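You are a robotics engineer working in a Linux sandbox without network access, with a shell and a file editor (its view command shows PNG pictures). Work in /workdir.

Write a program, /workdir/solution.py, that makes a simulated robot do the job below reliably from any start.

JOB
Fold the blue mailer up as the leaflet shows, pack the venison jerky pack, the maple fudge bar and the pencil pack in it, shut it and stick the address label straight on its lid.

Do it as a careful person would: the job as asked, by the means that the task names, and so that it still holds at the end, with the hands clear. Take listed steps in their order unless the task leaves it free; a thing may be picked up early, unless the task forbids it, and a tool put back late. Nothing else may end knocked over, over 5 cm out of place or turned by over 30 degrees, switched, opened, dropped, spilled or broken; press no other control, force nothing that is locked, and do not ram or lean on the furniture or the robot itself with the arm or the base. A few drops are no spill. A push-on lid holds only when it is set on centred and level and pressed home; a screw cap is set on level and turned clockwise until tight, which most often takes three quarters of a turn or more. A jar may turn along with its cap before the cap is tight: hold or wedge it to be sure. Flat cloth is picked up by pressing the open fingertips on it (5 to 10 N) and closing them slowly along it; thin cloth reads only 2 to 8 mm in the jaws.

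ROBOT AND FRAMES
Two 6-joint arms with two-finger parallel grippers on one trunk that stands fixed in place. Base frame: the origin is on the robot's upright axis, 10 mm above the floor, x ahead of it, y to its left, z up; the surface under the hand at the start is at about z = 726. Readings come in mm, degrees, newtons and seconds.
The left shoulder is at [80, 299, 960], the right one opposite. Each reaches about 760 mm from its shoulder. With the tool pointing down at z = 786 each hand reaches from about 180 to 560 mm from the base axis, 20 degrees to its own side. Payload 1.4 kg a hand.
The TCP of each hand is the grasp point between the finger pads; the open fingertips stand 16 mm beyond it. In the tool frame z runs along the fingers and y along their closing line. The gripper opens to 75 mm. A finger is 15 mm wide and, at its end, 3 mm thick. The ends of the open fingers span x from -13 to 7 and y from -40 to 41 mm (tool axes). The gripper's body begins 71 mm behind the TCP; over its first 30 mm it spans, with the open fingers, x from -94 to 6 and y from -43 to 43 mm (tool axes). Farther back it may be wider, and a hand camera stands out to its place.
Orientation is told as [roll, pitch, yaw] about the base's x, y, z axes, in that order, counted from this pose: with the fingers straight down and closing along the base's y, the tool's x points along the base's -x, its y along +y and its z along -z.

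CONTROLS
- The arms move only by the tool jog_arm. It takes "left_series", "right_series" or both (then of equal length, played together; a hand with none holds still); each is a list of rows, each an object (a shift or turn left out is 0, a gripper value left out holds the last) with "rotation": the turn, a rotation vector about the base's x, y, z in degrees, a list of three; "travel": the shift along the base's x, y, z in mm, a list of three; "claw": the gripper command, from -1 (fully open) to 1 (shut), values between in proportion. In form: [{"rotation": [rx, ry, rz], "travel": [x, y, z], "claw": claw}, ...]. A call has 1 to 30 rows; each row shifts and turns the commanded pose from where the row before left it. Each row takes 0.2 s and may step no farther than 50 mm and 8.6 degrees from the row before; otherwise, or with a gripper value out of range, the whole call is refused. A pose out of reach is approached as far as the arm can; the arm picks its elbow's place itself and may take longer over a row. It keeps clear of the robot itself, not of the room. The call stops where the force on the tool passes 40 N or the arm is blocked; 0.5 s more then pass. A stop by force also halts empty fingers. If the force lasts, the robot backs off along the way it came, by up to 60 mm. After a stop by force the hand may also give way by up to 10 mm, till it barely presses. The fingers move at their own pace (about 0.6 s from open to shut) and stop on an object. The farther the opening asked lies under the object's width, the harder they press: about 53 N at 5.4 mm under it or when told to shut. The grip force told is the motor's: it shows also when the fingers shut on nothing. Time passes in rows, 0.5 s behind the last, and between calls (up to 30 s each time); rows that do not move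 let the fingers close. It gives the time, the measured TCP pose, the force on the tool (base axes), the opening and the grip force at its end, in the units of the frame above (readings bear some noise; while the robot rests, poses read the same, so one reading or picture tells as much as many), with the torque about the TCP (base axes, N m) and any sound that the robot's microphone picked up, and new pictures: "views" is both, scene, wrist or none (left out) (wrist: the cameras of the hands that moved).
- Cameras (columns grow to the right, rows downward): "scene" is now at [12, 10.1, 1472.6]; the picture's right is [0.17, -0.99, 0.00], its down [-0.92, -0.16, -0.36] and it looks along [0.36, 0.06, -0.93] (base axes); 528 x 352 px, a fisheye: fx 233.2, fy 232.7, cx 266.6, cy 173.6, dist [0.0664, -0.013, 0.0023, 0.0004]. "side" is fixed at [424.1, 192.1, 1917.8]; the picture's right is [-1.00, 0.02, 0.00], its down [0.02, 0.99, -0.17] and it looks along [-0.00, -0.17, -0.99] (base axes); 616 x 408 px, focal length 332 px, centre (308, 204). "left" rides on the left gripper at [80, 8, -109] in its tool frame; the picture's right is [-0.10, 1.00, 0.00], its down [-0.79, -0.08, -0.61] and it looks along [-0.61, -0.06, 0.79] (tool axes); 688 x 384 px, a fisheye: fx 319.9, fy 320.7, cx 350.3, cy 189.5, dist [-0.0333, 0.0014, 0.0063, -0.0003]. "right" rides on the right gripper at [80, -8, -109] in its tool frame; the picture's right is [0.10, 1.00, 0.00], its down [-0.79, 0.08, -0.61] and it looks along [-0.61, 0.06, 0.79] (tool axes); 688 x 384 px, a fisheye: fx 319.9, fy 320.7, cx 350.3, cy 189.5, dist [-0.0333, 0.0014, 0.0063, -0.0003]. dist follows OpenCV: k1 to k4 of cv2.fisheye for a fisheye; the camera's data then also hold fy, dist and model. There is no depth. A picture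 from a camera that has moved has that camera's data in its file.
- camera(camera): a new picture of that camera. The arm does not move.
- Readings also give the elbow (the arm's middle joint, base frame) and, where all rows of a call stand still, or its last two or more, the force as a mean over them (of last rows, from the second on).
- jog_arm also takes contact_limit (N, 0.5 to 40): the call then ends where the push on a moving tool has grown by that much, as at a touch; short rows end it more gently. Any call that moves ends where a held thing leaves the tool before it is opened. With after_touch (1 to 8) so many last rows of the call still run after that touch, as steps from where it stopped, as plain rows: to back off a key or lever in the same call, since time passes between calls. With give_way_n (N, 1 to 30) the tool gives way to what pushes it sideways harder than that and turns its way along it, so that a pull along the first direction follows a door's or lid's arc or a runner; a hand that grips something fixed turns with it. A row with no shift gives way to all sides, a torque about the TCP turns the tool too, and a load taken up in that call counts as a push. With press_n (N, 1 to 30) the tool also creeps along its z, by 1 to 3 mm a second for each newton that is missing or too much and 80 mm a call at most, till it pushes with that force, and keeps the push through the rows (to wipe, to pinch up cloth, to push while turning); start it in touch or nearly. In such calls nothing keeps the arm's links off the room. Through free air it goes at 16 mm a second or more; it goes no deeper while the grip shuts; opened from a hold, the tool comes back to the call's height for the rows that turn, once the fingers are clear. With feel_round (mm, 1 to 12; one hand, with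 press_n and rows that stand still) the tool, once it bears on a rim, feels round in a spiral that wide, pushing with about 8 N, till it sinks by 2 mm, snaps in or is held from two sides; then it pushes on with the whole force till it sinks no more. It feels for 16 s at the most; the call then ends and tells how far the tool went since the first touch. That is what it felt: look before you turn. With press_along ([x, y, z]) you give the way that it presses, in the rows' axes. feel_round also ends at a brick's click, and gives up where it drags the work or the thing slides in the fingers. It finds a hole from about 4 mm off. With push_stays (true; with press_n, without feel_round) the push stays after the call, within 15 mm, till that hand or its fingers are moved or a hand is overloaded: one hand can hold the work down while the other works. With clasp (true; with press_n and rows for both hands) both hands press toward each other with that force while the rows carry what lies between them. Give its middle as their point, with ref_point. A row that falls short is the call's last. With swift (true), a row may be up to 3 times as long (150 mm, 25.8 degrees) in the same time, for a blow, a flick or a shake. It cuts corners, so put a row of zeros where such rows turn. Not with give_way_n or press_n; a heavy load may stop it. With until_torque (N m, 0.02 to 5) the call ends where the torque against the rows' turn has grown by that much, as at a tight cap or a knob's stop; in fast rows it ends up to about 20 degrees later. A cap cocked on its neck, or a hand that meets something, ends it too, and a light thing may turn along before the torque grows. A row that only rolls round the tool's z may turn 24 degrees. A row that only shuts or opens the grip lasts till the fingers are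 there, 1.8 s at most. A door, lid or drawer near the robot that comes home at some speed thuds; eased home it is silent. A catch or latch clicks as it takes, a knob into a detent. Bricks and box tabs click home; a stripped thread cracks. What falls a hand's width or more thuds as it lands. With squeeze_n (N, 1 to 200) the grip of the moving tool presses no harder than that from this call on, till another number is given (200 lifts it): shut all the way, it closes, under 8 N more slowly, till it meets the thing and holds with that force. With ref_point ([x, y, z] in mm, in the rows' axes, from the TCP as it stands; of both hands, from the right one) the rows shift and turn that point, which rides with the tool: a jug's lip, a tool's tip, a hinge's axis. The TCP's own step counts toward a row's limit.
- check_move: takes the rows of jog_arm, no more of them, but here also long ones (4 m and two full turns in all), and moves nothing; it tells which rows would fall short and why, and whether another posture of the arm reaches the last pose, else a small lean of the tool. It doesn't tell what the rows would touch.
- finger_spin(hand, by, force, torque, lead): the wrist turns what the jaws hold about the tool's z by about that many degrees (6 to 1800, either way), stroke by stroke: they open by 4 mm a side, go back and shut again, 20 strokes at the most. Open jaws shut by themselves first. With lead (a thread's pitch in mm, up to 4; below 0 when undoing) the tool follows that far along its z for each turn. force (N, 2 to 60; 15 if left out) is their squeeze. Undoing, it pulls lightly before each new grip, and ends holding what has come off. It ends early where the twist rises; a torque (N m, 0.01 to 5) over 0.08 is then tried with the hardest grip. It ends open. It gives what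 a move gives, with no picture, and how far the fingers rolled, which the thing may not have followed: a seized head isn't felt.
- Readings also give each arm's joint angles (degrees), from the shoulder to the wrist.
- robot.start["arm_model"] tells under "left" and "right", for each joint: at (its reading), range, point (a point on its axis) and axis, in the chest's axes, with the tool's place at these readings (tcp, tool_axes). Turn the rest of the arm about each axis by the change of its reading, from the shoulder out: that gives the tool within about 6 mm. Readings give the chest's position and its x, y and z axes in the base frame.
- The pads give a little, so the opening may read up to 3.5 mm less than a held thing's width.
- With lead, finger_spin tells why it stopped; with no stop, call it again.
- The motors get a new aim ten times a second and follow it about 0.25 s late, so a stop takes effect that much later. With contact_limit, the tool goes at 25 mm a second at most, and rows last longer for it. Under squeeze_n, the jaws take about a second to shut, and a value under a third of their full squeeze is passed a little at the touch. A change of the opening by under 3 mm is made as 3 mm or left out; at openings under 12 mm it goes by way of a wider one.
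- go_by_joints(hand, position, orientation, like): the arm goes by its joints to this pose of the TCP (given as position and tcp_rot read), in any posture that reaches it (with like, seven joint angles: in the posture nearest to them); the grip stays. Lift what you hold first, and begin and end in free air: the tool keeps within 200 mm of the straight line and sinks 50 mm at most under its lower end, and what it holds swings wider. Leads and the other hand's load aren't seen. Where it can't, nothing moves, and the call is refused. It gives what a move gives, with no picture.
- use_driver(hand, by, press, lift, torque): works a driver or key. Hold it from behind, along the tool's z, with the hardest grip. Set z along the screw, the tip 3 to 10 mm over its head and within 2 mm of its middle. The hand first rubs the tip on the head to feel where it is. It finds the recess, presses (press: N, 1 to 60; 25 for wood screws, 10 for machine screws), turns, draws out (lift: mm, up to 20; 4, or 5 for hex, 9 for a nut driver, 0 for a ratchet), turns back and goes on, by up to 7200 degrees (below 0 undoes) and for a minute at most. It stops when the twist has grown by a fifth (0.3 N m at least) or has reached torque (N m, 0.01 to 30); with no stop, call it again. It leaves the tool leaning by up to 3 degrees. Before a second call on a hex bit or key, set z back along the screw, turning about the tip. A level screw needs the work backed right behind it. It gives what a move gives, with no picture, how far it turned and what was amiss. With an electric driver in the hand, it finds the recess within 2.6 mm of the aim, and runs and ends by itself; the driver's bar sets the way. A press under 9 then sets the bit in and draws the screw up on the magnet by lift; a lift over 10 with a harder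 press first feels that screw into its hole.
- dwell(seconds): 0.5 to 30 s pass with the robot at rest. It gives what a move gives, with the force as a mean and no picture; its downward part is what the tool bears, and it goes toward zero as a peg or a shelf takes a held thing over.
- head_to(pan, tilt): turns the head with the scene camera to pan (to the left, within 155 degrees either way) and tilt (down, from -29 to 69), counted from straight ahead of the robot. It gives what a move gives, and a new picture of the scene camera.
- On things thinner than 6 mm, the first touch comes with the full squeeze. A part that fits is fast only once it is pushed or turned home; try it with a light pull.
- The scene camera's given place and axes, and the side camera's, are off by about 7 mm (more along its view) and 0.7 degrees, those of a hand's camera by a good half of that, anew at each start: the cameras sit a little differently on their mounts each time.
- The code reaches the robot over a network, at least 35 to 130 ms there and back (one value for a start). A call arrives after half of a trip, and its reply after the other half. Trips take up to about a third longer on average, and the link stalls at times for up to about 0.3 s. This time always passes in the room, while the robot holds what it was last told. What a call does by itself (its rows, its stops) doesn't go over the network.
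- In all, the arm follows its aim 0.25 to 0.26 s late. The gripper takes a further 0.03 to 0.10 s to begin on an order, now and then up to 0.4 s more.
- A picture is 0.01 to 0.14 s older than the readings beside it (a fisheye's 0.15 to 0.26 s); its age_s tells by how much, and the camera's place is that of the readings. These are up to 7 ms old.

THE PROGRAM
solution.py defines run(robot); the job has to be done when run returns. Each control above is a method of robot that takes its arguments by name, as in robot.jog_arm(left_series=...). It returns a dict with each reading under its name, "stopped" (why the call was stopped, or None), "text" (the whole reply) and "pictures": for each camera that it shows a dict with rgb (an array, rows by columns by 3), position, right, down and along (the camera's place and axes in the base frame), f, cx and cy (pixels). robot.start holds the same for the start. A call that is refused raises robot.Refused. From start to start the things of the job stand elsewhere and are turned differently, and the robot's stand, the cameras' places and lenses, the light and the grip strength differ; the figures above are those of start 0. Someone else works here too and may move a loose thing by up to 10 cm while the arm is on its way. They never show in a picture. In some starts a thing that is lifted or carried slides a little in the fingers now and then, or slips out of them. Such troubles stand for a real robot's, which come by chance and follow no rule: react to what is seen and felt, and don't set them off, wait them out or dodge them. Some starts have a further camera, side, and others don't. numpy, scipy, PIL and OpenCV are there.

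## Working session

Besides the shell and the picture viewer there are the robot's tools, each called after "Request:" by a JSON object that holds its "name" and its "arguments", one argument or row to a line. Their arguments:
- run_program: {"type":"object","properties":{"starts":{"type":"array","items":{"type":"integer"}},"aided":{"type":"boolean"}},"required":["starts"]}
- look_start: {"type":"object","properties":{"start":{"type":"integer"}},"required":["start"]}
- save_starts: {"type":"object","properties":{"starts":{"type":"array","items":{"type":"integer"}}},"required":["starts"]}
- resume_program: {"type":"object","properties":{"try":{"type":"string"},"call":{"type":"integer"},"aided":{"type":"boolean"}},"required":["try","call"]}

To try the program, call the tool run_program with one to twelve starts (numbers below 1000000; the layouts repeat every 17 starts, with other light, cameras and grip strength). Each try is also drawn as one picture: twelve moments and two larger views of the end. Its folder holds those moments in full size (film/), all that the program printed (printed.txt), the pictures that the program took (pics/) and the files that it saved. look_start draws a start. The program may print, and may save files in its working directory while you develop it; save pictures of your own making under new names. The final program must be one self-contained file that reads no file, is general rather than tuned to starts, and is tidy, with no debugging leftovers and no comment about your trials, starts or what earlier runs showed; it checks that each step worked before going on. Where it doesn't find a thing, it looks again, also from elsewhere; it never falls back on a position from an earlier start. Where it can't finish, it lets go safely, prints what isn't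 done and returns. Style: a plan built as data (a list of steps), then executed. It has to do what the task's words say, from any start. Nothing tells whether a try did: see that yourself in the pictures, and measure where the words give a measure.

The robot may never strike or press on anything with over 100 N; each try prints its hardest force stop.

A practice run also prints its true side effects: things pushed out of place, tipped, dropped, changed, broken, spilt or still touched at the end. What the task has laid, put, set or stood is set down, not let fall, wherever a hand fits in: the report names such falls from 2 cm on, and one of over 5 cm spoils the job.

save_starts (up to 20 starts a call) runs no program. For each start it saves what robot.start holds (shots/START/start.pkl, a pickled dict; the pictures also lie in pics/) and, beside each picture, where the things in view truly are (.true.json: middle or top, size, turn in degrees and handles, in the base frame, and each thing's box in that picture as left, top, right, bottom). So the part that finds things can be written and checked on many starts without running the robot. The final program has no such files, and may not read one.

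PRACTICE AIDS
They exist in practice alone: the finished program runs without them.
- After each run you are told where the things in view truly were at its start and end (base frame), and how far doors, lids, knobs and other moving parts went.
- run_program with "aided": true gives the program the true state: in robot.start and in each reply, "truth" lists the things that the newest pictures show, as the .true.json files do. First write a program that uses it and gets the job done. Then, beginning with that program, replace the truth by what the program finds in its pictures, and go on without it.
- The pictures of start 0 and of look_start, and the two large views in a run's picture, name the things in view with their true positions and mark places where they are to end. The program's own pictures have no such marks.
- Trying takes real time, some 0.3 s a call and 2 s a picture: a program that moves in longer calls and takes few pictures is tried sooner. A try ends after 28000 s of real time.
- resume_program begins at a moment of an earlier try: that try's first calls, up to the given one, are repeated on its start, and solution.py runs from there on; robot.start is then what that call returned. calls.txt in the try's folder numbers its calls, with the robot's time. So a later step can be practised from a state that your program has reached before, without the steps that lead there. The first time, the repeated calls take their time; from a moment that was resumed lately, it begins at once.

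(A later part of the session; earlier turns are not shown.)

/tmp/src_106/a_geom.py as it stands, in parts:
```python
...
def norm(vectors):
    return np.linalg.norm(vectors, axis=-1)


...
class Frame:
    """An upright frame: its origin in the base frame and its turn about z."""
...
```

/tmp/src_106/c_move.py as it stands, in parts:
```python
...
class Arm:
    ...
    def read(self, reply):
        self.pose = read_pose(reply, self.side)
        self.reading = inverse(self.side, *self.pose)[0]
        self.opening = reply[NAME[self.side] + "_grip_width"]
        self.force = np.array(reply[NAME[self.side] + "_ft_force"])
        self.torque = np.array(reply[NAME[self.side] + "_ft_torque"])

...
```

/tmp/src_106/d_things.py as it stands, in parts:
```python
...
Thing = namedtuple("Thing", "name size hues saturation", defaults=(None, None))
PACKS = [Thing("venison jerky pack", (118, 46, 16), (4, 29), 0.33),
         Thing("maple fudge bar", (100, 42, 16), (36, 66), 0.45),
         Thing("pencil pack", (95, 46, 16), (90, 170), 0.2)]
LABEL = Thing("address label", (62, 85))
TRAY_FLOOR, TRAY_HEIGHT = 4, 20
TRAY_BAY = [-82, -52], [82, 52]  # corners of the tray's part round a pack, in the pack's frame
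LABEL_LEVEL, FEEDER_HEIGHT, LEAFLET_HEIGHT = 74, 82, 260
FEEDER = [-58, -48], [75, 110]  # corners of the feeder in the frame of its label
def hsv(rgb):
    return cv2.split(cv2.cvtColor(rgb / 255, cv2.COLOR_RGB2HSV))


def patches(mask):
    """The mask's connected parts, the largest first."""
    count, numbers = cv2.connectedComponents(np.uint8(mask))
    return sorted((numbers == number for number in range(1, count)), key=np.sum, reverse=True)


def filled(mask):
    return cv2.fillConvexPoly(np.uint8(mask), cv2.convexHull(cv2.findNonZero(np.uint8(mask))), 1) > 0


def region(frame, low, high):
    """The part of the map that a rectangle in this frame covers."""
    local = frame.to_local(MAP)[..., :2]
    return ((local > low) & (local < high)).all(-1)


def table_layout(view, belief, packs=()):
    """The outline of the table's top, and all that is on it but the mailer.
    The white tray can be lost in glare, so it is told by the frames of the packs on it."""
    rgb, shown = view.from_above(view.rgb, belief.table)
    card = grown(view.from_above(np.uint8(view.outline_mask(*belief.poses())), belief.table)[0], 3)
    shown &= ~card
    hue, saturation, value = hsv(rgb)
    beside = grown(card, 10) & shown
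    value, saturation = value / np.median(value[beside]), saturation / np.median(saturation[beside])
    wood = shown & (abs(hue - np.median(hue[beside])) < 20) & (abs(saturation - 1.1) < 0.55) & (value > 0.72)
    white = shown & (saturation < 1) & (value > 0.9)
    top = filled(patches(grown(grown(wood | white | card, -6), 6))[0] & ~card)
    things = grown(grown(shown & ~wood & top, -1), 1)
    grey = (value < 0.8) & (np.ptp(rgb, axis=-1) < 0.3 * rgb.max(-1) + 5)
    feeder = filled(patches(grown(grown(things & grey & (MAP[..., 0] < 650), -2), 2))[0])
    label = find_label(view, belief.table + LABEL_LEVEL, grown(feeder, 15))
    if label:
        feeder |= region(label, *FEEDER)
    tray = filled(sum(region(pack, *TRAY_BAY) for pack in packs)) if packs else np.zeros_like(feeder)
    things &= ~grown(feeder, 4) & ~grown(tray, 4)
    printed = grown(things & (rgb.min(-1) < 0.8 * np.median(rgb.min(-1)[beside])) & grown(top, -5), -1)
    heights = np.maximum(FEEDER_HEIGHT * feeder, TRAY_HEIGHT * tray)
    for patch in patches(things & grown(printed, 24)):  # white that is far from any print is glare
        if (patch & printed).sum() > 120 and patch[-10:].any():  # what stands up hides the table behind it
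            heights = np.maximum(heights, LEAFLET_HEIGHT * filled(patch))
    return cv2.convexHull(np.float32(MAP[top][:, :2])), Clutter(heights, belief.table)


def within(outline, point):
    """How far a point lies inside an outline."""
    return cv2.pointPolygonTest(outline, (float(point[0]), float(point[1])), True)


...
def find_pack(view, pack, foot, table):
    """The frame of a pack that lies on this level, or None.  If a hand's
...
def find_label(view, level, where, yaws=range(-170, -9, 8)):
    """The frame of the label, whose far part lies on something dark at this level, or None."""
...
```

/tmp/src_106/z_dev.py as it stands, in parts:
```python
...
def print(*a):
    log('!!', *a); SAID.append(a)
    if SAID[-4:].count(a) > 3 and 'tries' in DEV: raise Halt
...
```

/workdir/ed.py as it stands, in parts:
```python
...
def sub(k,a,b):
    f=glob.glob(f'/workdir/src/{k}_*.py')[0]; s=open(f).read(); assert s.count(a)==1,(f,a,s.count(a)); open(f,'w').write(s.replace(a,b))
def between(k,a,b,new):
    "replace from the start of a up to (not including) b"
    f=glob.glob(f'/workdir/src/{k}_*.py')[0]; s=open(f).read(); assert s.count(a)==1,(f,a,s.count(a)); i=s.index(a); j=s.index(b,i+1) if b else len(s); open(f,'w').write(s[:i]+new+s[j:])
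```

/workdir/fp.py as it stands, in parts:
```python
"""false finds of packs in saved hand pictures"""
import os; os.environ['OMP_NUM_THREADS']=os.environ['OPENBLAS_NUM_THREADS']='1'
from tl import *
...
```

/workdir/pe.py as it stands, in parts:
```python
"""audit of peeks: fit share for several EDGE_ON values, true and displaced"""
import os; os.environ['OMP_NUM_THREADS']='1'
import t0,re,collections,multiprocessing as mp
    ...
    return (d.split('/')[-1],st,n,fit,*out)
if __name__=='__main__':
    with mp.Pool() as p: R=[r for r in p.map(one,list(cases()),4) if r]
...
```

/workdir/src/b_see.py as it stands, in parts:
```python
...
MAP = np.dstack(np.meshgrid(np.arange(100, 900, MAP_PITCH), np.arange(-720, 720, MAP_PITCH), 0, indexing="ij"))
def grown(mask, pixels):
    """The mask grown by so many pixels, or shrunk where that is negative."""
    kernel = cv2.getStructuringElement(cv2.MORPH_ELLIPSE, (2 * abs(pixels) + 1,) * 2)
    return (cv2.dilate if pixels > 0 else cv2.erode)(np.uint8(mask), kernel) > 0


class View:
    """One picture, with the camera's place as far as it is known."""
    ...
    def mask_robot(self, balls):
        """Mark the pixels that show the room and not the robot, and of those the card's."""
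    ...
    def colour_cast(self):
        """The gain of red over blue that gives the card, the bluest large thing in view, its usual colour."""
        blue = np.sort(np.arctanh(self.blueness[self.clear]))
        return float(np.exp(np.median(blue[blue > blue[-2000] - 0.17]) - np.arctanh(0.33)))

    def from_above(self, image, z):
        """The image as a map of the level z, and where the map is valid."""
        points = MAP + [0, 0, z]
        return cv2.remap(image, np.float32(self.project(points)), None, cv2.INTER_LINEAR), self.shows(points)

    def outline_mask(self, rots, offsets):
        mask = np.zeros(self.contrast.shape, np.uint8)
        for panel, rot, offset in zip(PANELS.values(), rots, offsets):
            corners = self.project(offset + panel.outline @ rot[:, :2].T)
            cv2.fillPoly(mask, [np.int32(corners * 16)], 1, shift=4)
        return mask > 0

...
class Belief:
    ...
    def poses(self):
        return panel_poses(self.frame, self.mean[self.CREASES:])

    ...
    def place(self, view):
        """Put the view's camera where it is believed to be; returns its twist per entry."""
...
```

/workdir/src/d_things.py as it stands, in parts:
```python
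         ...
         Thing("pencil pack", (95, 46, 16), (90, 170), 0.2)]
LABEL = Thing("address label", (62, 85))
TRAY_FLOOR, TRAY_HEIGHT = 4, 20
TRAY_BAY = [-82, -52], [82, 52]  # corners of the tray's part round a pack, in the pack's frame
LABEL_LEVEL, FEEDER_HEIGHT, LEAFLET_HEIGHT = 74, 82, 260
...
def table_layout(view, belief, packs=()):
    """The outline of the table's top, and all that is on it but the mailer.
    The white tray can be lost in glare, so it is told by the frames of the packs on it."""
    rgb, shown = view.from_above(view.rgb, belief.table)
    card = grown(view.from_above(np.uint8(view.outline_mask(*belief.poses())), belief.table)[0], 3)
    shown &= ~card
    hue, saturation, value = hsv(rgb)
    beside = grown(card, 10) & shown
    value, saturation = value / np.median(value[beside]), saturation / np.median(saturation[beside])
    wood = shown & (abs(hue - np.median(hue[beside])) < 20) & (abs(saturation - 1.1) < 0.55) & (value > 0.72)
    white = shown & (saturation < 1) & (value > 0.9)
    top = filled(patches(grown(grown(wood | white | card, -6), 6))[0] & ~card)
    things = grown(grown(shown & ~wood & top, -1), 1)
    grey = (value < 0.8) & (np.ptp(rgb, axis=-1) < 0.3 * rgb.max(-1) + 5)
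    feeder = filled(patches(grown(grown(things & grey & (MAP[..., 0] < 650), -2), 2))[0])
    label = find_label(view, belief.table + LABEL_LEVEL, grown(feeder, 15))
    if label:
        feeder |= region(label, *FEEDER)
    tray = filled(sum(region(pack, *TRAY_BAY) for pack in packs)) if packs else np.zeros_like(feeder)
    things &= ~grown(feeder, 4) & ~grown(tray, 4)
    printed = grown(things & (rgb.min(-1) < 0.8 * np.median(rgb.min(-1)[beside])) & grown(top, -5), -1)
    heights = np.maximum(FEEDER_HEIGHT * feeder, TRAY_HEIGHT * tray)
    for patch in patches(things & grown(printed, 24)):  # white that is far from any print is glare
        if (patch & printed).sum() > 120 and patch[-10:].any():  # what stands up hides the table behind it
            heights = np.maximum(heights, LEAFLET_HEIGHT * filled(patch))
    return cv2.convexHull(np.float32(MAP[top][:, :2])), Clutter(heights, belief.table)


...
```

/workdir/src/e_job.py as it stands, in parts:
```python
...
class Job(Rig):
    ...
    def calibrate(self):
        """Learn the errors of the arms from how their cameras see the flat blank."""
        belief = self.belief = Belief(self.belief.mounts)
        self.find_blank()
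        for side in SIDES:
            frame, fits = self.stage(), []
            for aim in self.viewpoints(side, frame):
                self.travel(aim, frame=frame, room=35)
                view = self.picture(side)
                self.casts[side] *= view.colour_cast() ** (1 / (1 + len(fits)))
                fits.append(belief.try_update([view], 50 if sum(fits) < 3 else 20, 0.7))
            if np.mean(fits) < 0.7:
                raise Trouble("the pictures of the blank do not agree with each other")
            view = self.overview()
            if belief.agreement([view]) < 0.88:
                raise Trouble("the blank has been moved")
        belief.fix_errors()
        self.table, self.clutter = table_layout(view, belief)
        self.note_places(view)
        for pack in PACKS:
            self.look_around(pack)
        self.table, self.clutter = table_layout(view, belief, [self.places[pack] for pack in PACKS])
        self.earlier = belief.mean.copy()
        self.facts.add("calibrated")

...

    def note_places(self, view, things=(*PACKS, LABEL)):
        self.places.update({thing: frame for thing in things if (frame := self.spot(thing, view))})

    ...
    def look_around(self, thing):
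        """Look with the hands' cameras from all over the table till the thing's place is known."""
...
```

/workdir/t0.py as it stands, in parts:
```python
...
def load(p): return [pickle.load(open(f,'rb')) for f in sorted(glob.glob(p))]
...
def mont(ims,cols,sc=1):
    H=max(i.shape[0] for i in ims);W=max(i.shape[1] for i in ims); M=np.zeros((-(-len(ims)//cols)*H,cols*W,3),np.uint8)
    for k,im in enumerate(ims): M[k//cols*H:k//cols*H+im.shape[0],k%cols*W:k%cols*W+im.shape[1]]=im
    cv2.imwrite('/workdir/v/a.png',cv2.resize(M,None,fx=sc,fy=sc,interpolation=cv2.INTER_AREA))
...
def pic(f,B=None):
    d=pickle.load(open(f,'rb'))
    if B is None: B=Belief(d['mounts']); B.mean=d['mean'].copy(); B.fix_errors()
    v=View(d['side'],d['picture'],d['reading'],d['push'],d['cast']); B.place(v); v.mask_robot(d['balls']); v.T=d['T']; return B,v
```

View /workdir/v/a.png

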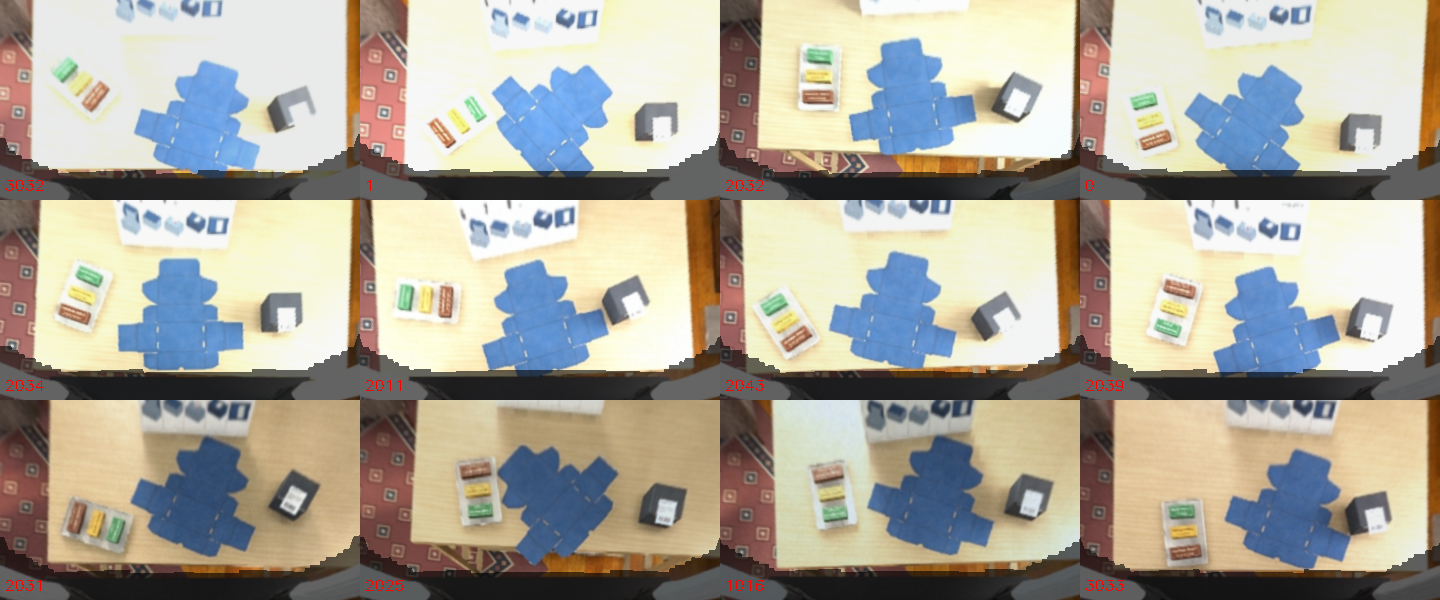

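```bash
cd /workdir && cat > /tmp/e1.py <<'E'
from ed import *
between('d','''def table_layout(''','''def within(''','''def table_layout(view, belief, packs=()):
    """The outline of the table's top, and all that is on it but the mailer.  White things can be
    lost in glare, so the tray is told by the frames of the packs on it, and the leaflet by its print."""
    rgb, shown = view.from_above(view.rgb, belief.table)
    card = grown(view.from_above(np.uint8(view.outline_mask(*belief.poses())), belief.table)[0], 3)
    shown &= ~card
    hue, saturation, value = hsv(rgb)
    beside = grown(card, 10) & shown
    value, paleness = [image / np.median(image[beside]) for image in (value, rgb.min(-1))]
    tinted = saturation > max(0.08, 0.55 * np.median(saturation[beside]))
    wood = shown & tinted & (saturation < 0.52) & (hue > 18) & (hue < 80) & (value > 0.72)
    white = shown & (saturation < 0.3) & (value > 0.9)
    top = filled(patches(grown(grown(wood | white | card, -6), 6))[0] & ~card)
    things = grown(grown(shown & ~wood & top, -1), 1)
    grey = (value < 0.8) & (np.ptp(rgb, axis=-1) < 0.3 * rgb.max(-1) + 5)
    feeder = filled(patches(grown(grown(things & grey & (MAP[..., 0] < 650), -2), 2))[0])
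    label = find_label(view, belief.table + LABEL_LEVEL, grown(feeder, 15))
    if label:
        feeder |= region(label, *FEEDER)
    tray = filled(sum(region(pack, *TRAY_BAY) for pack in packs)) if packs else np.zeros_like(feeder)
    things &= ~grown(feeder, 4) & ~grown(tray, 4)
    printed = grown(things & (paleness < 0.8) & (hue > 180) & (hue < 260) & grown(top, -5), -1)
    heights = np.maximum(FEEDER_HEIGHT * feeder, TRAY_HEIGHT * tray)
    for patch in patches(grown(printed, 24)):
        if (patch & printed).sum() > 60 and patch[-10:].any():  # what stands up hides the table behind it
            heights = np.maximum(heights, LEAFLET_HEIGHT * filled(things & grown(filled(patch & printed), 17)))
    return cv2.convexHull(np.float32(MAP[top][:, :2])), Clutter(heights, belief.table)


''')
E
cat ed.py; ./py /tmp/e1.py; grep -n "def within" src/d_things.py
cat > /tmp/tla.py <<'E'
import os; os.environ['OMP_NUM_THREADS']=os.environ['OPENBLAS_NUM_THREADS']='1'
exec(open('/workdir/t0.py').read()); cv2.setNumThreads(0)
s=open('/tmp/src_106/d_things.py').read(); exec(s[s.index('def table_layout'):s.index('def within')].replace('table_layout','old_layout'))
class Clutter:
    def __init__(s,h,t): s.heights=h
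H=pickle.load(open('/tmp/heads.pkl','rb'))
def lit(f,level):
    B,v=pic(f)
    if not level: return B,v
    d=pickle.load(open(f,'rb')); g=level/np.median(v.rgb[v.card][:,1])
    P=dict(d['picture']); P['rgb']=np.uint8(np.minimum(P['rgb']*g,255)); c=1.
    for _ in range(2):
        w=View(d['side'],P,d['reading'],d['push'],c); B.place(w); w.mask_robot(d['balls']); c*=w.colour_cast()
    w.T=v.T; return B,w
def hull(o): 
    m=np.zeros(MAP.shape[:2],np.uint8); cv2.fillConvexPoly(m,np.int32((o[:,0]-MAP[0,0,:2])[:,::-1]/4),1); return m>0
def one(n):
    B,v=pic(H[n][1]); P=[Frame(v.T[p.name]['centre'],v.T[p.name]['yaw']) for p in PACKS]
    try: o,c=(table_layout if n==3032 else old_layout)(v,B,P)
    except Exception as e: return [f'{n} old {e}']
    out=[]
    for level in LEVELS:
        B,v=lit(H[n][1],level); bad=[]
        try: o2,c2=table_layout(v,B,P); c3=table_layout(v,B)[1]
        except Exception as e: out.append(f'{n} L{level} {e}'); continue
        a,b=hull(o),hull(o2); i=(a&b).sum()/(a|b).sum()
        if i<0.93: bad.append('top %.2f %+d'%(i,b.sum()-a.sum()))
        for h,nm in((FEEDER_HEIGHT,'feeder'),(LEAFLET_HEIGHT,'leaf')):
            for cc,t in((c2,''),(c3,'0')):
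                a,b=c.heights==h,cc.heights==h
                if t and ((c2.heights==h)==b).all(): continue
                near=MAP[...,0]<800
                miss=4*distance_transform_edt(~b)[a&near].max(initial=0) if b.any() else 999*(a&near).any(); more=4*distance_transform_edt(~a)[b&near].max(initial=0) if a.any() else 999*(b&near).any()
                if miss>25 or more>45: bad.append('%s%s -%d +%d x%d>%d'%(nm,t,miss,more,MAP[a][:,0].min(initial=999),MAP[b][:,0].min(initial=999)))
        for p,F in zip(PACKS,P):
            g=find_pack(v,p,B.table+TRAY_FLOOR,o2)
            if not g or norm((g.origin-F.origin)[:2])>8: bad.append(p.name[:3]+('!%d'%norm((g.origin-F.origin)[:2]) if g else '?'))
        g=find_label(v,B.table+LABEL_LEVEL,grown(c2.heights==FEEDER_HEIGHT,25)); t=v.T[LABEL.name]
        if not g or norm(g.origin[:2]-t['centre'][:2])>8: bad.append('lab'+('!' if g else '?'))
        if bad: out.append(f'{n}/{n%17} L{level} '+' '.join(bad))
    return out
if __name__=='__main__':
    LEVELS=eval(sys.argv[1]+',')
    from multiprocessing import Pool
    R=sum(Pool(2).map(one,list(H)),[]); print(len(R)); print(*R[:60],sep='; ')
E
time ./py /tmp/tla.py 0;  ./py /tmp/tla.py 170; ./py /tmp/tla.py 70
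```

```text
import glob
def sub(k,a,b):
    f=glob.glob(f'/workdir/src/{k}_*.py')[0]; s=open(f).read(); assert s.count(a)==1,(f,a,s.count(a)); open(f,'w').write(s.replace(a,b))
def between(k,a,b,new):
    "replace from the start of a up to (not including) b"
    f=glob.glob(f'/workdir/src/{k}_*.py')[0]; s=open(f).read(); assert s.count(a)==1,(f,a,s.count(a)); i=s.index(a); j=s.index(b,i+1) if b else len(s); open(f,'w').write(s[:i]+new+s[j:])
65:def within(outline, point):
74
0/0 L0 leaf -28 +4 x712>736; 1/1 L0 leaf -73 +24 x704>720; 3/3 L0 leaf -28 +0 x780>784; 7/7 L0 leaf -28 +0 x760>764; 11/11 L0 leaf -28 +0 x708>708; 16/16 L0 leaf -28 +0 x680>680; 8/8 L0 leaf -28 +0 x748>756; 12/12 L0 leaf -28 +0 x608>632; 6/6 L0 leaf -28 +0 x664>664; 17/0 L0 leaf -28 +4 x716>740; 18/1 L0 leaf -28 +0 x704>724; 25/8 L0 leaf -28 +0 x748>756; 29/12 L0 leaf -28 +0 x608>632; 30/13 L0 leaf -28 +0 x740>768; 31/14 L0 leaf -28 +0 x772>780; 33/16 L0 leaf -28 +0 x676>680; 34/0 L0 leaf -28 +0 x716>740; 35/1 L0 leaf -28 +0 x704>724; 37/3 L0 leaf -28 +0 x780>788; 39/5 L0 leaf -28 +0 x668>696; 40/6 L0 leaf -32 +0 x660>660; 46/12 L0 leaf -28 +0 x608>632; 50/16 L0 leaf -28 +0 x680>680; 56/5 L0 leaf -28 +0 x668>696; 58/7 L0 leaf -26 +0 x756>756; 59/8 L0 leaf -28 +0 x752>752; 62/11 L0 leaf -28 +0 x704>704; 63/12 L0 leaf -28 +0 x604>628; 67/16 L0 leaf -29 +0 x652>676; 68/0 L0 leaf -28 +0 x716>740; 69/1 L0 leaf -28 +0 x708>724; 71/3 L0 leaf -28 +0 x780>784; 80/12 L0 leaf -28 +0 x608>632; 81/13 L0 leaf -28 +0 x740>768; 82/14 L0 leaf -28 +0 x768>768; 84/16 L0 leaf -28 +0 x680>680; 97/12 L0 leaf -36 +0 x608>632; 1004/1 L0 leaf -28 +0 x708>724; 1009/6 L0 leaf -28 +0 x664>664; 1010/7 L0 leaf -26 +0 x760>760; 1011/8 L0 leaf -28 +0 x752>752; 1015/12 L0 leaf -28 +0 x604>628; 1016/13 L0 leaf -31 +0 x700>728; 1019/16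 L0 leaf -28 +0 x680>680; 2000/11 L0 leaf -29 +0 x676>700; 2001/12 L0 leaf -43 +0 x608>628; 2002/13 L0 leaf -28 +0 x728>728; 2005/16 L0 leaf -28 +0 x680>680; 2006/0 L0 leaf -28 +0 x716>740; 2007/1 L0 leaf -28 +0 x704>724; 2009/3 L0 leaf -28 +0 x780>780; 2011/5 L0 leaf -28 +0 x668>692; 2012/6 L0 leaf -28 +0 x744>760; 2029/6 L0 leaf -28 +0 x764>768; 2013/7 L0 leaf -25 +0 x760>760; 2014/8 L0 leaf -28 +0 x752>752; 2018/12 L0 leaf -28 +0 x612>636; 2030/7 L0 leaf -26 +0 x760>764; 2031/8 L0 leaf -28 +0 x752>760; 2035/12 L0 leaf -43 +0 x604>628
86
0/0 L170 leaf -28 +48 x712>736 map!11; 1/1 L170 leaf -73 +25 x704>720; 3/3 L170 leaf -28 +4 x780>784; 7/7 L170 feeder -73 +0 x324>364 leaf -28 +46 x760>760 lab?; 11/11 L170 leaf -28 +52 x708>704; 16/16 L170 leaf -28 +52 x680>676; 8/8 L170 leaf -28 +48 x748>756 map?; 12/12 L170 leaf -26 +52 x608>632; 15/15 L170 feeder -65 +0 x364>412 lab?; 2/2 L170 map!748; 6/6 L170 leaf -28 +52 x664>660; 17/0 L170 leaf -32 +8 x716>740; 18/1 L170 leaf -32 +24 x704>724; 25/8 L170 feeder -40 +0 x376>416 leaf -28 +40 x748>752 lab?; 29/12 L170 feeder -37 +4 x244>244 leaf -30 +48 x608>636; 30/13 L170 feeder -82 +0 x376>436 leaf -28 +26 x740>768 lab?; 31/14 L170 leaf -28 +4 x772>780; 33/16 L170 feeder -85 +0 x292>348 leaf -28 +45 x676>676 lab?; 34/0 L170 leaf -28 +21 x716>740; 35/1 L170 leaf -28 +44 x704>724; 37/3 L170 leaf -32 +4 x780>788; 39/5 L170 leaf -28 +44 x668>696; 40/6 L170 leaf -28 +41 x660>660; 46/12 L170 feeder -75 +0 x240>288 leaf -32 +50 x608>636 lab?; 50/16 L170 leaf -26 +29 x680>676; 55/4 L170 map?; 58/7 L170 feeder -37 +4 x320>320 leaf -28 +4 x756>756; 59/8 L170 leaf -28 +5 x752>752; 62/11 L170 leaf -28 +16 x704>704; 63/12 L170 leaf -28 +53 x604>628; 67/16 L170 feeder -84 +0 x292>348 leaf -35 +28 x652>676 map? lab?; 68/0 L170 leaf -28 +24 x716>736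; 69/1 L170 leaf -28 +50 x708>724; 70/2 L170 feeder -80 +0 x348>400 lab?; 71/3 L170 leaf -32 +4 x780>784; 80/12 L170 feeder -68 +0 x244>288 leaf -32 +16 x608>636 lab?; 81/13 L170 leaf -28 +28 x740>768; 82/14 L170 leaf -28 +4 x768>768; 83/15 L170 feeder -68 +0 x364>412 lab?; 84/16 L170 leaf -28 +28 x680>680; 97/12 L170 leaf -30 +44 x608>632; 1004/1 L170 feeder -36 +0 x300>300 leaf -28 +48 x708>724; 1009/6 L170 feeder -45 +4 x232>232 leaf -28 +52 x664>660; 1010/7 L170 leaf -26 +44 x760>756; 1011/8 L170 feeder -70 +16 x324>376 leaf -32 +44 x752>752; 1012/9 L170 map? pen?; 1015/12 L170 leaf -28 +24 x604>628; 1016/13 L170 feeder -50 +0 x376>420 leaf -32 +36 x700>724 ven? map? pen? lab?; 1019/16 L170 leaf -28 +49 x680>676; 2000/11 L170 feeder -76 +0 x332>372 leaf -28 +17 x676>700 map!9 pen!8 lab?; 2001/12 L170 feeder -73 +0 x244>288 leaf -41 +55 x608>628 ven? map? pen? lab?; 2002/13 L170 feeder -78 +0 x376>432 leaf -28 +36 x728>724 ven!19 map? lab?; 2003/14 L170 feeder -73 +0 x284>324 lab?; 2005/16 L170 leaf -28 +50 x680>672; 2006/0 L170 leaf -26 +23 x716>740; 2007/1 L170 leaf -28 +48 x704>724 map?; 2009/3 L170 leaf -28 +8 x780>780; 2011/5 L170 leaf -28 +32 x668>692; 2012/6 L170 feeder -73 +0 x336>372 leaf -48 +32 x744>760 lab?; 2029/6 L170 leaf -28 +4 x764>768
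63
0/0 L70 leaf -25 +48 x712>736 map!11; 1/1 L70 leaf -28 +28 x704>720; 3/3 L70 leaf -25 +4 x780>784; 7/7 L70 leaf -28 +0 x760>760; 11/11 L70 leaf -28 +4 x708>708; 16/16 L70 leaf -25 +4 x680>676; 8/8 L70 leaf -28 +0 x748>756; 12/12 L70 leaf -26 +4 x608>632; 6/6 L70 leaf -28 +4 x664>664; 17/0 L70 leaf -28 +4 x716>740; 18/1 L70 leaf -28 +4 x704>724; 25/8 L70 leaf -25 +0 x748>756; 29/12 L70 leaf -28 +8 x608>632; 31/14 L70 leaf -25 +0 x772>780; 33/16 L70 leaf -25 +4 x676>676; 35/1 L70 leaf -28 +4 x704>724; 37/3 L70 leaf -28 +0 x780>788; 40/6 L70 leaf -30 +4 x660>660; 46/12 L70 leaf -28 +4 x608>632; 50/16 L70 leaf -28 +4 x680>676; 59/8 L70 leaf -28 +4 x752>752; 62/11 L70 leaf -25 +4 x704>704; 63/12 L70 leaf -28 +8 x604>628; 67/16 L70 leaf -29 +4 x652>676; 68/0 L70 leaf -28 +4 x716>740; 71/3 L70 leaf -28 +0 x780>784; 80/12 L70 leaf -28 +4 x608>632; 81/13 L70 feeder -17 +68 x376>320 leaf -25 +4 x740>764; 82/14 L70 leaf -28 +0 x768>768; 84/16 L70 leaf -28 +4 x680>680; 97/12 L70 leaf -30 +45 x608>632; 1009/6 L70 leaf -28 +4 x664>664; 1011/8 L70 leaf -28 +4 x752>752; 1015/12 L70 leaf -26 +4 x604>628; 1016/13 L70 leaf -28 +4 x700>728; 1019/16 L70 leaf -25 +4 x680>680; 2000/11 L70 leaf -29 +12 x676>700; 2001/12 L70 leaf -36 +8 x608>604; 2002/13 L70 leaf -28 +4 x728>728; 2005/16 L70 leaf -25 +4 x680>676; 2006/0 L70 leaf -26 +4 x716>740; 2007/1 L70 leaf -28 +4 x704>724; 2009/3 L70 leaf -28 +0 x780>780; 2011/5 L70 leaf -26 +4 x668>692; 2012/6 L70 leaf -25 +4 x744>760; 2029/6 L70 leaf -25 +0 x764>768; 2014/8 L70 leaf -26 +4 x752>752; 2018/12 L70 leaf -28 +4 x612>636; 2025/2 L70 feeder -16 +67 x344>288; 2030/7 L70 leaf -26 +4 x760>764; 2031/8 L70 leaf -28 +0 x752>760; 2035/12 L70 leaf -41 +4 x604>628; 2036/13 L70 leaf -28 +0 x736>764; 2037/14 L70 leaf -25 +0 x772>772; 2042/2 L70 map?; 2046/6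 L70 leaf -44 +4 x664>664; 2034/11 L70 leaf -28 +4 x704>704; 2039/16 L70 leaf -29 +8 x652>676; 2045/5 L70 leaf -28 +4 x668>696; 2052/12 L70 leaf -28 +4 x604>628
real	1m25.631s
user	2m42.108s
sys	0m0.140s
```

```bash
cd /workdir && cat > /tmp/e1.py <<'E'
from ed import *
between('d','''    for patch in patches(grown(printed, 24)):''','''    return cv2.convexHull(np.float32(MAP[top]''','''    for patch in patches(things & grown(printed, 24)):  # white that is far from any print is glare
        if (patch & printed).sum() > 60 and patch[-10:].any():  # what stands up hides the table behind it
            heights = np.maximum(heights, LEAFLET_HEIGHT * filled(patch))
''')
E
./py /tmp/e1.py; ./py /tmp/tla.py 0; cat > /tmp/maps2.py <<'E'
import sys; sys.path.insert(0,'/tmp'); from tla import *
ims=[]
for a in sys.argv[1:]:
    n,l=map(int,a.split(':')); B,v=lit(H[n][1],l); rgb,shown=v.from_above(v.rgb,B.table)
    P=[Frame(v.T[p.name]['centre'],v.T[p.name]['yaw']) for p in PACKS]
    o,c=table_layout(v,B,P); im=np.uint8(rgb*(0.4+0.6*shown[...,None]))
    for m,col in((hull(o),(0,200,0)),(c.heights>0,(255,0,0))): im[m&~grown(m,-1)]=col
    im=np.ascontiguousarray(im[::-1,::-1,::-1]); cv2.putText(im,a,(4,190),0,0.5,(0,0,255),1); ims.append(im)
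mont(ims,4)
E
./py /tmp/maps2.py 3032:0 7:170 15:170 30:170 2:170 1016:170 2001:170 1011:170 2002:170 2003:170 81:70 2025:70
```

```text
3
1/1 L0 leaf -73 +44 x704>704; 2042/2 L0 map?; 3032/6 L0 map!9
```

View /workdir/v/a.png

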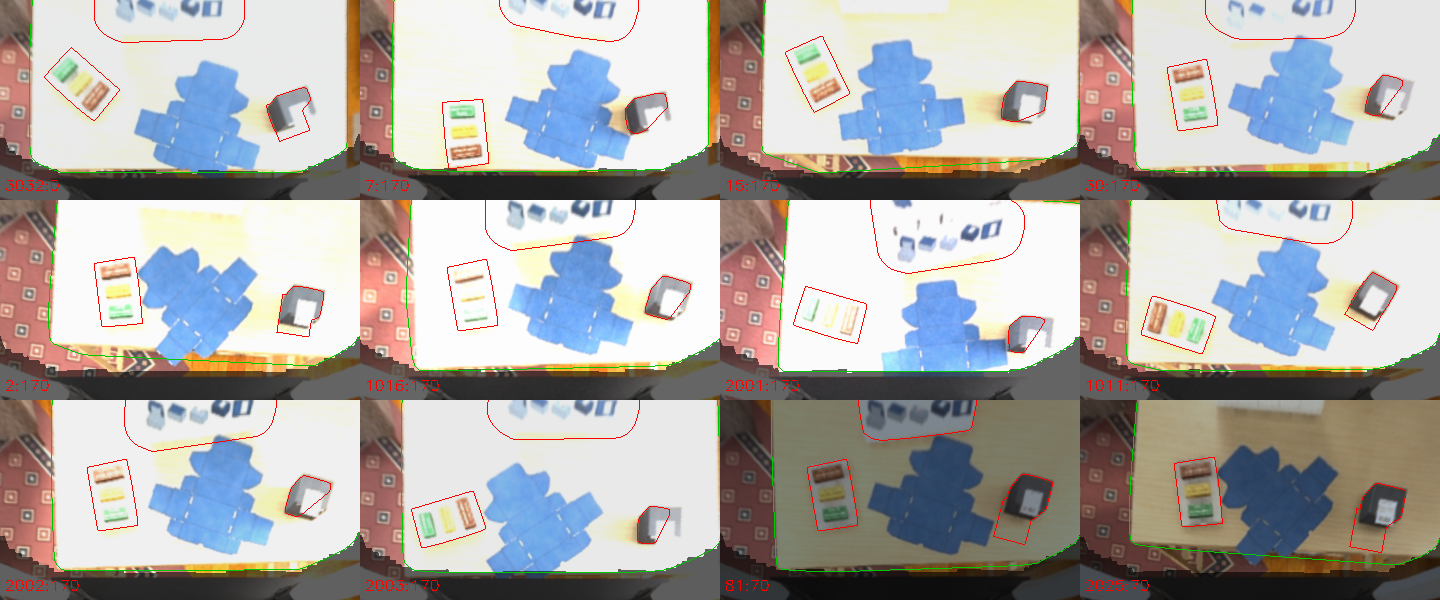

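```bash
cd /workdir && cat > /tmp/e1.py <<'E'
from ed import *
sub('d','def table_layout(view, belief, packs=()):','def table_layout(view, belief, label=None, *packs):')
sub('d','''    label = find_label(view, belief.table + LABEL_LEVEL, grown(feeder, 15))
''','''    label = label or find_label(view, belief.table + LABEL_LEVEL, grown(feeder, 15))
''')
sub('e','''        for pack in PACKS:
            self.look_around(pack)
        self.table, self.clutter = table_layout(view, belief, [self.places[pack] for pack in PACKS])
''','''        for thing in LOOSE_THINGS:
            self.look_around(thing)
        self.table, self.clutter = table_layout(view, belief, *[self.places[thing] for thing in LOOSE_THINGS])
''')
sub('e','things=(*PACKS, LABEL)','things=LOOSE_THINGS')
sub('d','''LABEL = Thing("address label", (62, 85))
''','''LABEL = Thing("address label", (62, 85))
LOOSE_THINGS = LABEL, *PACKS
''')
E
./py /tmp/e1.py; sed -i 's/o,c=(table_layout if n==3032 else old_layout)(v,B,P)/o,c=table_layout(v,B,None,*P) if n==3032 else old_layout(v,B,P)/; s/o2,c2=table_layout(v,B,P)/o2,c2=table_layout(v,B,None,*P)/' /tmp/tla.py; sed -i 's/table_layout(v,B,P)/table_layout(v,B,None,*P)/' /tmp/maps2.py
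cat > /tmp/w.py <<'E'
import sys; sys.path.insert(0,'/tmp'); from tla import *
W={}
for n in H:
    B,v=pic(H[n][1]); o,c=table_layout(v,B); W.setdefault(n%17,[]).append(min(within(o,v.T[p.name]['centre']) for p in PACKS))
print({k:round(min(w)) for k,w in sorted(W.items())})
B,v=lit(H[2][1],170); o,c=table_layout(v,B); print(within(o,find_pack(v,PACKS[1],B.table+4,o).origin))
E
./py /tmp/w.py; sed -n 272,345p src/f_plan.py
```

```text
{0: 122, 1: 147, 2: 153, 3: 123, 4: 165, 5: 128, 6: 142, 7: 64, 8: 121, 9: 214, 10: 132, 11: 168, 12: 115, 13: 214, 14: 102, 15: 180, 16: 170}
21.536122983327406


def stack_height(job):
    return CARD + sum(pack.size[2] for pack in PACKS if pack in job.facts)


def grip_widths(pack):
    return pack.size[1] - 8, pack.size[1] + 8


def lay_in(pack, aim, job):
    """Bring the pack in low over a side wall and put it on the stack, with the wrist leaning away from the open lid."""
    side = aim.side
    laid = Aim(side, np.array([0, 7, stack_height(job) + aim.at[2] + 5]),
               hold_rot(side * 90, 12, side * np.arcsin(abs(aim.rot[0, 2])) / RAD), point=TIP)
    still_held = holds(side, grip_widths(pack), f"the {pack.name}")
    return [fly(laid._replace(at=np.array([side * 190, -25, 118])), load=[(x, 0, 12, 24) for x in (-40, 0, 40)], room=18),
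            still_held, peek(-side, HEAD), go(laid._replace(at=np.array([0, 3, 118]))), still_held,
            go(raised(laid, 12, pace=15)), still_held, go(laid._replace(pace=4)),
            release(Aim(side, jaws=pack.size[1] + 9, rows=4)), go(backed(laid, 20, pace=8), backed(laid, 120 - laid.at[2]))]


def showing_inside(pack, view, job):
    """The places in the mailer's frame at which the pack shows on top of the stack, if enough of it does."""
    frame, (length, width, height) = job.belief.frame, pack.size
    colour, shown = view.from_above(pack_colour(view, pack), job.belief.table + stack_height(job) + height)
    places = frame.to_local(MAP[(colour > 0) & shown & region(frame, [-86, -55], [86, 55])])[:, :2]
    return places if len(places) * MAP_PITCH ** 2 > 0.3 * length * width else places[:0]


def lay_anew(pack, places, job):
    """Pick up a pack that has slipped into the box, and set it down properly."""
    u, v = np.clip(cv2.minAreaRect(np.float32(places))[0], [-45, -4], [45, 10])
    side, mailer = RIGHT if u > 10 else LEFT, job.belief.frame
    aim, foot = Aim(side, 4 * UP, hold_rot(side * 90, 10 + 0.4 * v, side * 10), point=TIP), np.array([u, v, stack_height(job)])
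    found = aim._replace(at=foot + aim.at)
    return [fly(raised(found, 110, jaws=pack.size[1] + 20)), peek(-side, HEAD), go(raised(found, 40), found._replace(pace=7)),
            take(pack, aim, Frame(mailer.to_base(foot), mailer.yaw), 6, grip_widths(pack)),
            go(raised(found, 25, pace=7), raised(found, 125 - foot[2])), *lay_in(pack, aim, job)]


def pack_in(pack, job):
    if job.taken:
        return lay_in(job.taken.thing, job.taken.aim, job)
    for some, view in itertools.product(PACKS, job.views or ()):
        if some not in job.facts and view.side == HEAD and len(places := showing_inside(some, view, job)):
            return lay_anew(some, places, job)
    if pack not in job.places:
        return [look_for(pack)]
    frame, width = job.places[pack], pack.size[1]
    side = nearer_hand(frame)
    aim, spare = job.easiest(
        [Aim(side, (4 + abs(front) / 3) * UP, rot_z(flip) @ hold_rot(side * 90, front, side * along), width + 22, TIP)
         for front in (0, 5, -5, 10, -10) for along in (10, 20) for flip in (0, 180)], frame)
    toward = np.sign(frame.to_local(shoulder(side))[1])
    far = spare < 6 and norm((frame.origin - shoulder(side))[:2]) > 520
    for other in [other for other in PACKS if other != pack and other in job.places and other not in job.facts]:
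        half = np.divide(other.size, 2)
        u, v, _ = frame.to_local(job.places[other].to_base(lattice(-half, half, 8))).T
        if (crowding := v[(abs(u) < 18) & (abs(v) < width / 2 + 15)]).size:
            return slide(pack, [0, 0, 9], -35 * np.sign(crowding.mean()), job)
        if far and np.any((abs(u) < 60) & (abs(v - 70 * toward) < 50)):
            return pack_in(other, job)
    if far or frame.origin[2] > job.belief.table + TRAY_HEIGHT:  # the same push tips over one that stands on edge
        return slide(pack, [0, -toward * (width / 2 + 12), 7], 88 * toward, job)
    return [*approach(pack, aim, frame, 30), go(backed(aim, 25, rows=2), aim._replace(pace=7), frame=frame),
            arrived(side, -UP, 5 if job.attempts < 3 else 20), take(pack, aim, frame, 6, grip_widths(pack)),
            go(backed(aim, 25, jaws=0, pace=7), backed(aim, 110, jaws=0), frame=frame),
            *lay_in(pack, aim, job)]


def is_packed(pack, job):
    """Note the packs that were set down and show inside the box; the next one laid in will hide them.
    One that has slipped in counts only when it cannot be picked up again."""
```

Request:
{"name": "save_starts", "arguments": {
  "starts": [5020,5021,5022,5023,5024,5025,5026,5027,5028,5029,5030,5031,5032,5033,5034,5035,5036,5037,5038,5039]
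}}

```text
shots/5020: start.pkl, pics/000_scene.true.json, pics/000_right.true.json, pics/000_left.true.json, pics/000_side.true.json
shots/5021: start.pkl, pics/000_scene.true.json, pics/000_right.true.json, pics/000_left.true.json, pics/000_side.true.json
shots/5022: start.pkl, pics/000_scene.true.json, pics/000_right.true.json, pics/000_left.true.json, pics/000_side.true.json
shots/5023: start.pkl, pics/000_scene.true.json, pics/000_right.true.json, pics/000_left.true.json, pics/000_side.true.json
shots/5024: start.pkl, pics/000_scene.true.json, pics/000_right.true.json, pics/000_left.true.json, pics/000_side.true.json
shots/5025: start.pkl, pics/000_scene.true.json, pics/000_right.true.json, pics/000_left.true.json, pics/000_side.true.json
shots/5026: start.pkl, pics/000_scene.true.json, pics/000_right.true.json, pics/000_left.true.json, pics/000_side.true.json
shots/5027: start.pkl, pics/000_scene.true.json, pics/000_right.true.json, pics/000_left.true.json, pics/000_side.true.json
shots/5028: start.pkl, pics/000_scene.true.json, pics/000_right.true.json, pics/000_left.true.json, pics/000_side.true.json
shots/5029: start.pkl, pics/000_scene.true.json, pics/000_right.true.json, pics/000_left.true.json, pics/000_side.true.json
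shots/5030: start.pkl, pics/000_scene.true.json, pics/000_right.true.json, pics/000_left.true.json, pics/000_side.true.json
shots/5031: start.pkl, pics/000_scene.true.json, pics/000_right.true.json, pics/000_left.true.json, pics/000_side.true.json
shots/5032: start.pkl, pics/000_scene.true.json, pics/000_right.true.json, pics/000_left.true.json, pics/000_side.true.json
shots/5033: start.pkl, pics/000_scene.true.json, pics/000_right.true.json, pics/000_left.true.json, pics/000_side.true.json
shots/5034: start.pkl, pics/000_scene.true.json, pics/000_right.true.json, pics/000_left.true.json, pics/000_side.true.json
shots/5035: start.pkl, pics/000_scene.true.json, pics/000_right.true.json, pics/000_left.true.json, pics/000_side.true.json
shots/5036: start.pkl, pics/000_scene.true.json, pics/000_right.true.json, pics/000_left.true.json, pics/000_side.true.json
shots/5037: start.pkl, pics/000_scene.true.json, pics/000_right.true.json, pics/000_left.true.json, pics/000_side.true.json
shots/5038: start.pkl, pics/000_scene.true.json, pics/000_right.true.json, pics/000_left.true.json, pics/000_side.true.json
shots/5039: start.pkl, pics/000_scene.true.json, pics/000_right.true.json, pics/000_left.true.json, pics/000_side.true.json
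```

Request:
{"name": "save_starts", "arguments": {
  "starts": [5040,5041,5042,5043,5044,5045,5046,5047,5048,5049,5050,5051,5052,5053,5054,5055,5056,5057,5058,5059]
}}

```text
shots/5040: start.pkl, pics/000_scene.true.json, pics/000_right.true.json, pics/000_left.true.json, pics/000_side.true.json
shots/5041: start.pkl, pics/000_scene.true.json, pics/000_right.true.json, pics/000_left.true.json, pics/000_side.true.json
shots/5042: start.pkl, pics/000_scene.true.json, pics/000_right.true.json, pics/000_left.true.json, pics/000_side.true.json
shots/5043: start.pkl, pics/000_scene.true.json, pics/000_right.true.json, pics/000_left.true.json, pics/000_side.true.json
shots/5044: start.pkl, pics/000_scene.true.json, pics/000_right.true.json, pics/000_left.true.json, pics/000_side.true.json
shots/5045: start.pkl, pics/000_scene.true.json, pics/000_right.true.json, pics/000_left.true.json, pics/000_side.true.json
shots/5046: start.pkl, pics/000_scene.true.json, pics/000_right.true.json, pics/000_left.true.json, pics/000_side.true.json
shots/5047: start.pkl, pics/000_scene.true.json, pics/000_right.true.json, pics/000_left.true.json, pics/000_side.true.json
shots/5048: start.pkl, pics/000_scene.true.json, pics/000_right.true.json, pics/000_left.true.json, pics/000_side.true.json
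shots/5049: start.pkl, pics/000_scene.true.json, pics/000_right.true.json, pics/000_left.true.json, pics/000_side.true.json
shots/5050: start.pkl, pics/000_scene.true.json, pics/000_right.true.json, pics/000_left.true.json, pics/000_side.true.json
shots/5051: start.pkl, pics/000_scene.true.json, pics/000_right.true.json, pics/000_left.true.json, pics/000_side.true.json
shots/5052: start.pkl, pics/000_scene.true.json, pics/000_right.true.json, pics/000_left.true.json, pics/000_side.true.json
shots/5053: start.pkl, pics/000_scene.true.json, pics/000_right.true.json, pics/000_left.true.json, pics/000_side.true.json
shots/5054: start.pkl, pics/000_scene.true.json, pics/000_right.true.json, pics/000_left.true.json, pics/000_side.true.json
shots/5055: start.pkl, pics/000_scene.true.json, pics/000_right.true.json, pics/000_left.true.json, pics/000_side.true.json
shots/5056: start.pkl, pics/000_scene.true.json, pics/000_right.true.json, pics/000_left.true.json, pics/000_side.true.json
shots/5057: start.pkl, pics/000_scene.true.json, pics/000_right.true.json, pics/000_left.true.json, pics/000_side.true.json
shots/5058: start.pkl, pics/000_scene.true.json, pics/000_right.true.json, pics/000_left.true.json, pics/000_side.true.json
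shots/5059: start.pkl, pics/000_scene.true.json, pics/000_right.true.json, pics/000_left.true.json, pics/000_side.true.json
```

Request:
{"name": "save_starts", "arguments": {
  "starts": [5060,5061,5062,5063,5064,5065,5066,5067,5068,5069,5070,5071,5072,5073,5074,5075,5076,5077,5078,5079]
}}

```text
shots/5060: start.pkl, pics/000_scene.true.json, pics/000_right.true.json, pics/000_left.true.json, pics/000_side.true.json
shots/5061: start.pkl, pics/000_scene.true.json, pics/000_right.true.json, pics/000_left.true.json, pics/000_side.true.json
shots/5062: start.pkl, pics/000_scene.true.json, pics/000_right.true.json, pics/000_left.true.json, pics/000_side.true.json
shots/5063: start.pkl, pics/000_scene.true.json, pics/000_right.true.json, pics/000_left.true.json, pics/000_side.true.json
shots/5064: start.pkl, pics/000_scene.true.json, pics/000_right.true.json, pics/000_left.true.json, pics/000_side.true.json
shots/5065: start.pkl, pics/000_scene.true.json, pics/000_right.true.json, pics/000_left.true.json, pics/000_side.true.json
shots/5066: start.pkl, pics/000_scene.true.json, pics/000_right.true.json, pics/000_left.true.json, pics/000_side.true.json
shots/5067: start.pkl, pics/000_scene.true.json, pics/000_right.true.json, pics/000_left.true.json, pics/000_side.true.json
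shots/5068: start.pkl, pics/000_scene.true.json, pics/000_right.true.json, pics/000_left.true.json, pics/000_side.true.json
shots/5069: start.pkl, pics/000_scene.true.json, pics/000_right.true.json, pics/000_left.true.json, pics/000_side.true.json
shots/5070: start.pkl, pics/000_scene.true.json, pics/000_right.true.json, pics/000_left.true.json, pics/000_side.true.json
shots/5071: start.pkl, pics/000_scene.true.json, pics/000_right.true.json, pics/000_left.true.json, pics/000_side.true.json
shots/5072: start.pkl, pics/000_scene.true.json, pics/000_right.true.json, pics/000_left.true.json, pics/000_side.true.json
shots/5073: start.pkl, pics/000_scene.true.json, pics/000_right.true.json, pics/000_left.true.json, pics/000_side.true.json
shots/5074: start.pkl, pics/000_scene.true.json, pics/000_right.true.json, pics/000_left.true.json, pics/000_side.true.json
shots/5075: start.pkl, pics/000_scene.true.json, pics/000_right.true.json, pics/000_left.true.json, pics/000_side.true.json
shots/5076: start.pkl, pics/000_scene.true.json, pics/000_right.true.json, pics/000_left.true.json, pics/000_side.true.json
shots/5077: start.pkl, pics/000_scene.true.json, pics/000_right.true.json, pics/000_left.true.json, pics/000_side.true.json
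shots/5078: start.pkl, pics/000_scene.true.json, pics/000_right.true.json, pics/000_left.true.json, pics/000_side.true.json
shots/5079: start.pkl, pics/000_scene.true.json, pics/000_right.true.json, pics/000_left.true.json, pics/000_side.true.json
```

Request:
{"name": "save_starts", "arguments": {
  "starts": [5080,5081,5082,5083,5084,5085,5086,5087,5088,5089,5090,5091,5092,5093,5094,5095,5096,5097,5098,5099]
}}

```text
shots/5080: start.pkl, pics/000_scene.true.json, pics/000_right.true.json, pics/000_left.true.json, pics/000_side.true.json
shots/5081: start.pkl, pics/000_scene.true.json, pics/000_right.true.json, pics/000_left.true.json, pics/000_side.true.json
shots/5082: start.pkl, pics/000_scene.true.json, pics/000_right.true.json, pics/000_left.true.json, pics/000_side.true.json
shots/5083: start.pkl, pics/000_scene.true.json, pics/000_right.true.json, pics/000_left.true.json, pics/000_side.true.json
shots/5084: start.pkl, pics/000_scene.true.json, pics/000_right.true.json, pics/000_left.true.json, pics/000_side.true.json
shots/5085: start.pkl, pics/000_scene.true.json, pics/000_right.true.json, pics/000_left.true.json, pics/000_side.true.json
shots/5086: start.pkl, pics/000_scene.true.json, pics/000_right.true.json, pics/000_left.true.json, pics/000_side.true.json
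shots/5087: start.pkl, pics/000_scene.true.json, pics/000_right.true.json, pics/000_left.true.json, pics/000_side.true.json
shots/5088: start.pkl, pics/000_scene.true.json, pics/000_right.true.json, pics/000_left.true.json, pics/000_side.true.json
shots/5089: start.pkl, pics/000_scene.true.json, pics/000_right.true.json, pics/000_left.true.json, pics/000_side.true.json
shots/5090: start.pkl, pics/000_scene.true.json, pics/000_right.true.json, pics/000_left.true.json, pics/000_side.true.json
shots/5091: start.pkl, pics/000_scene.true.json, pics/000_right.true.json, pics/000_left.true.json, pics/000_side.true.json
shots/5092: start.pkl, pics/000_scene.true.json, pics/000_right.true.json, pics/000_left.true.json, pics/000_side.true.json
shots/5093: start.pkl, pics/000_scene.true.json, pics/000_right.true.json, pics/000_left.true.json, pics/000_side.true.json
shots/5094: start.pkl, pics/000_scene.true.json, pics/000_right.true.json, pics/000_left.true.json, pics/000_side.true.json
shots/5095: start.pkl, pics/000_scene.true.json, pics/000_right.true.json, pics/000_left.true.json, pics/000_side.true.json
shots/5096: start.pkl, pics/000_scene.true.json, pics/000_right.true.json, pics/000_left.true.json, pics/000_side.true.json
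shots/5097: start.pkl, pics/000_scene.true.json, pics/000_right.true.json, pics/000_left.true.json, pics/000_side.true.json
shots/5098: start.pkl, pics/000_scene.true.json, pics/000_right.true.json, pics/000_left.true.json, pics/000_side.true.json
shots/5099: start.pkl, pics/000_scene.true.json, pics/000_right.true.json, pics/000_left.true.json, pics/000_side.true.json
```

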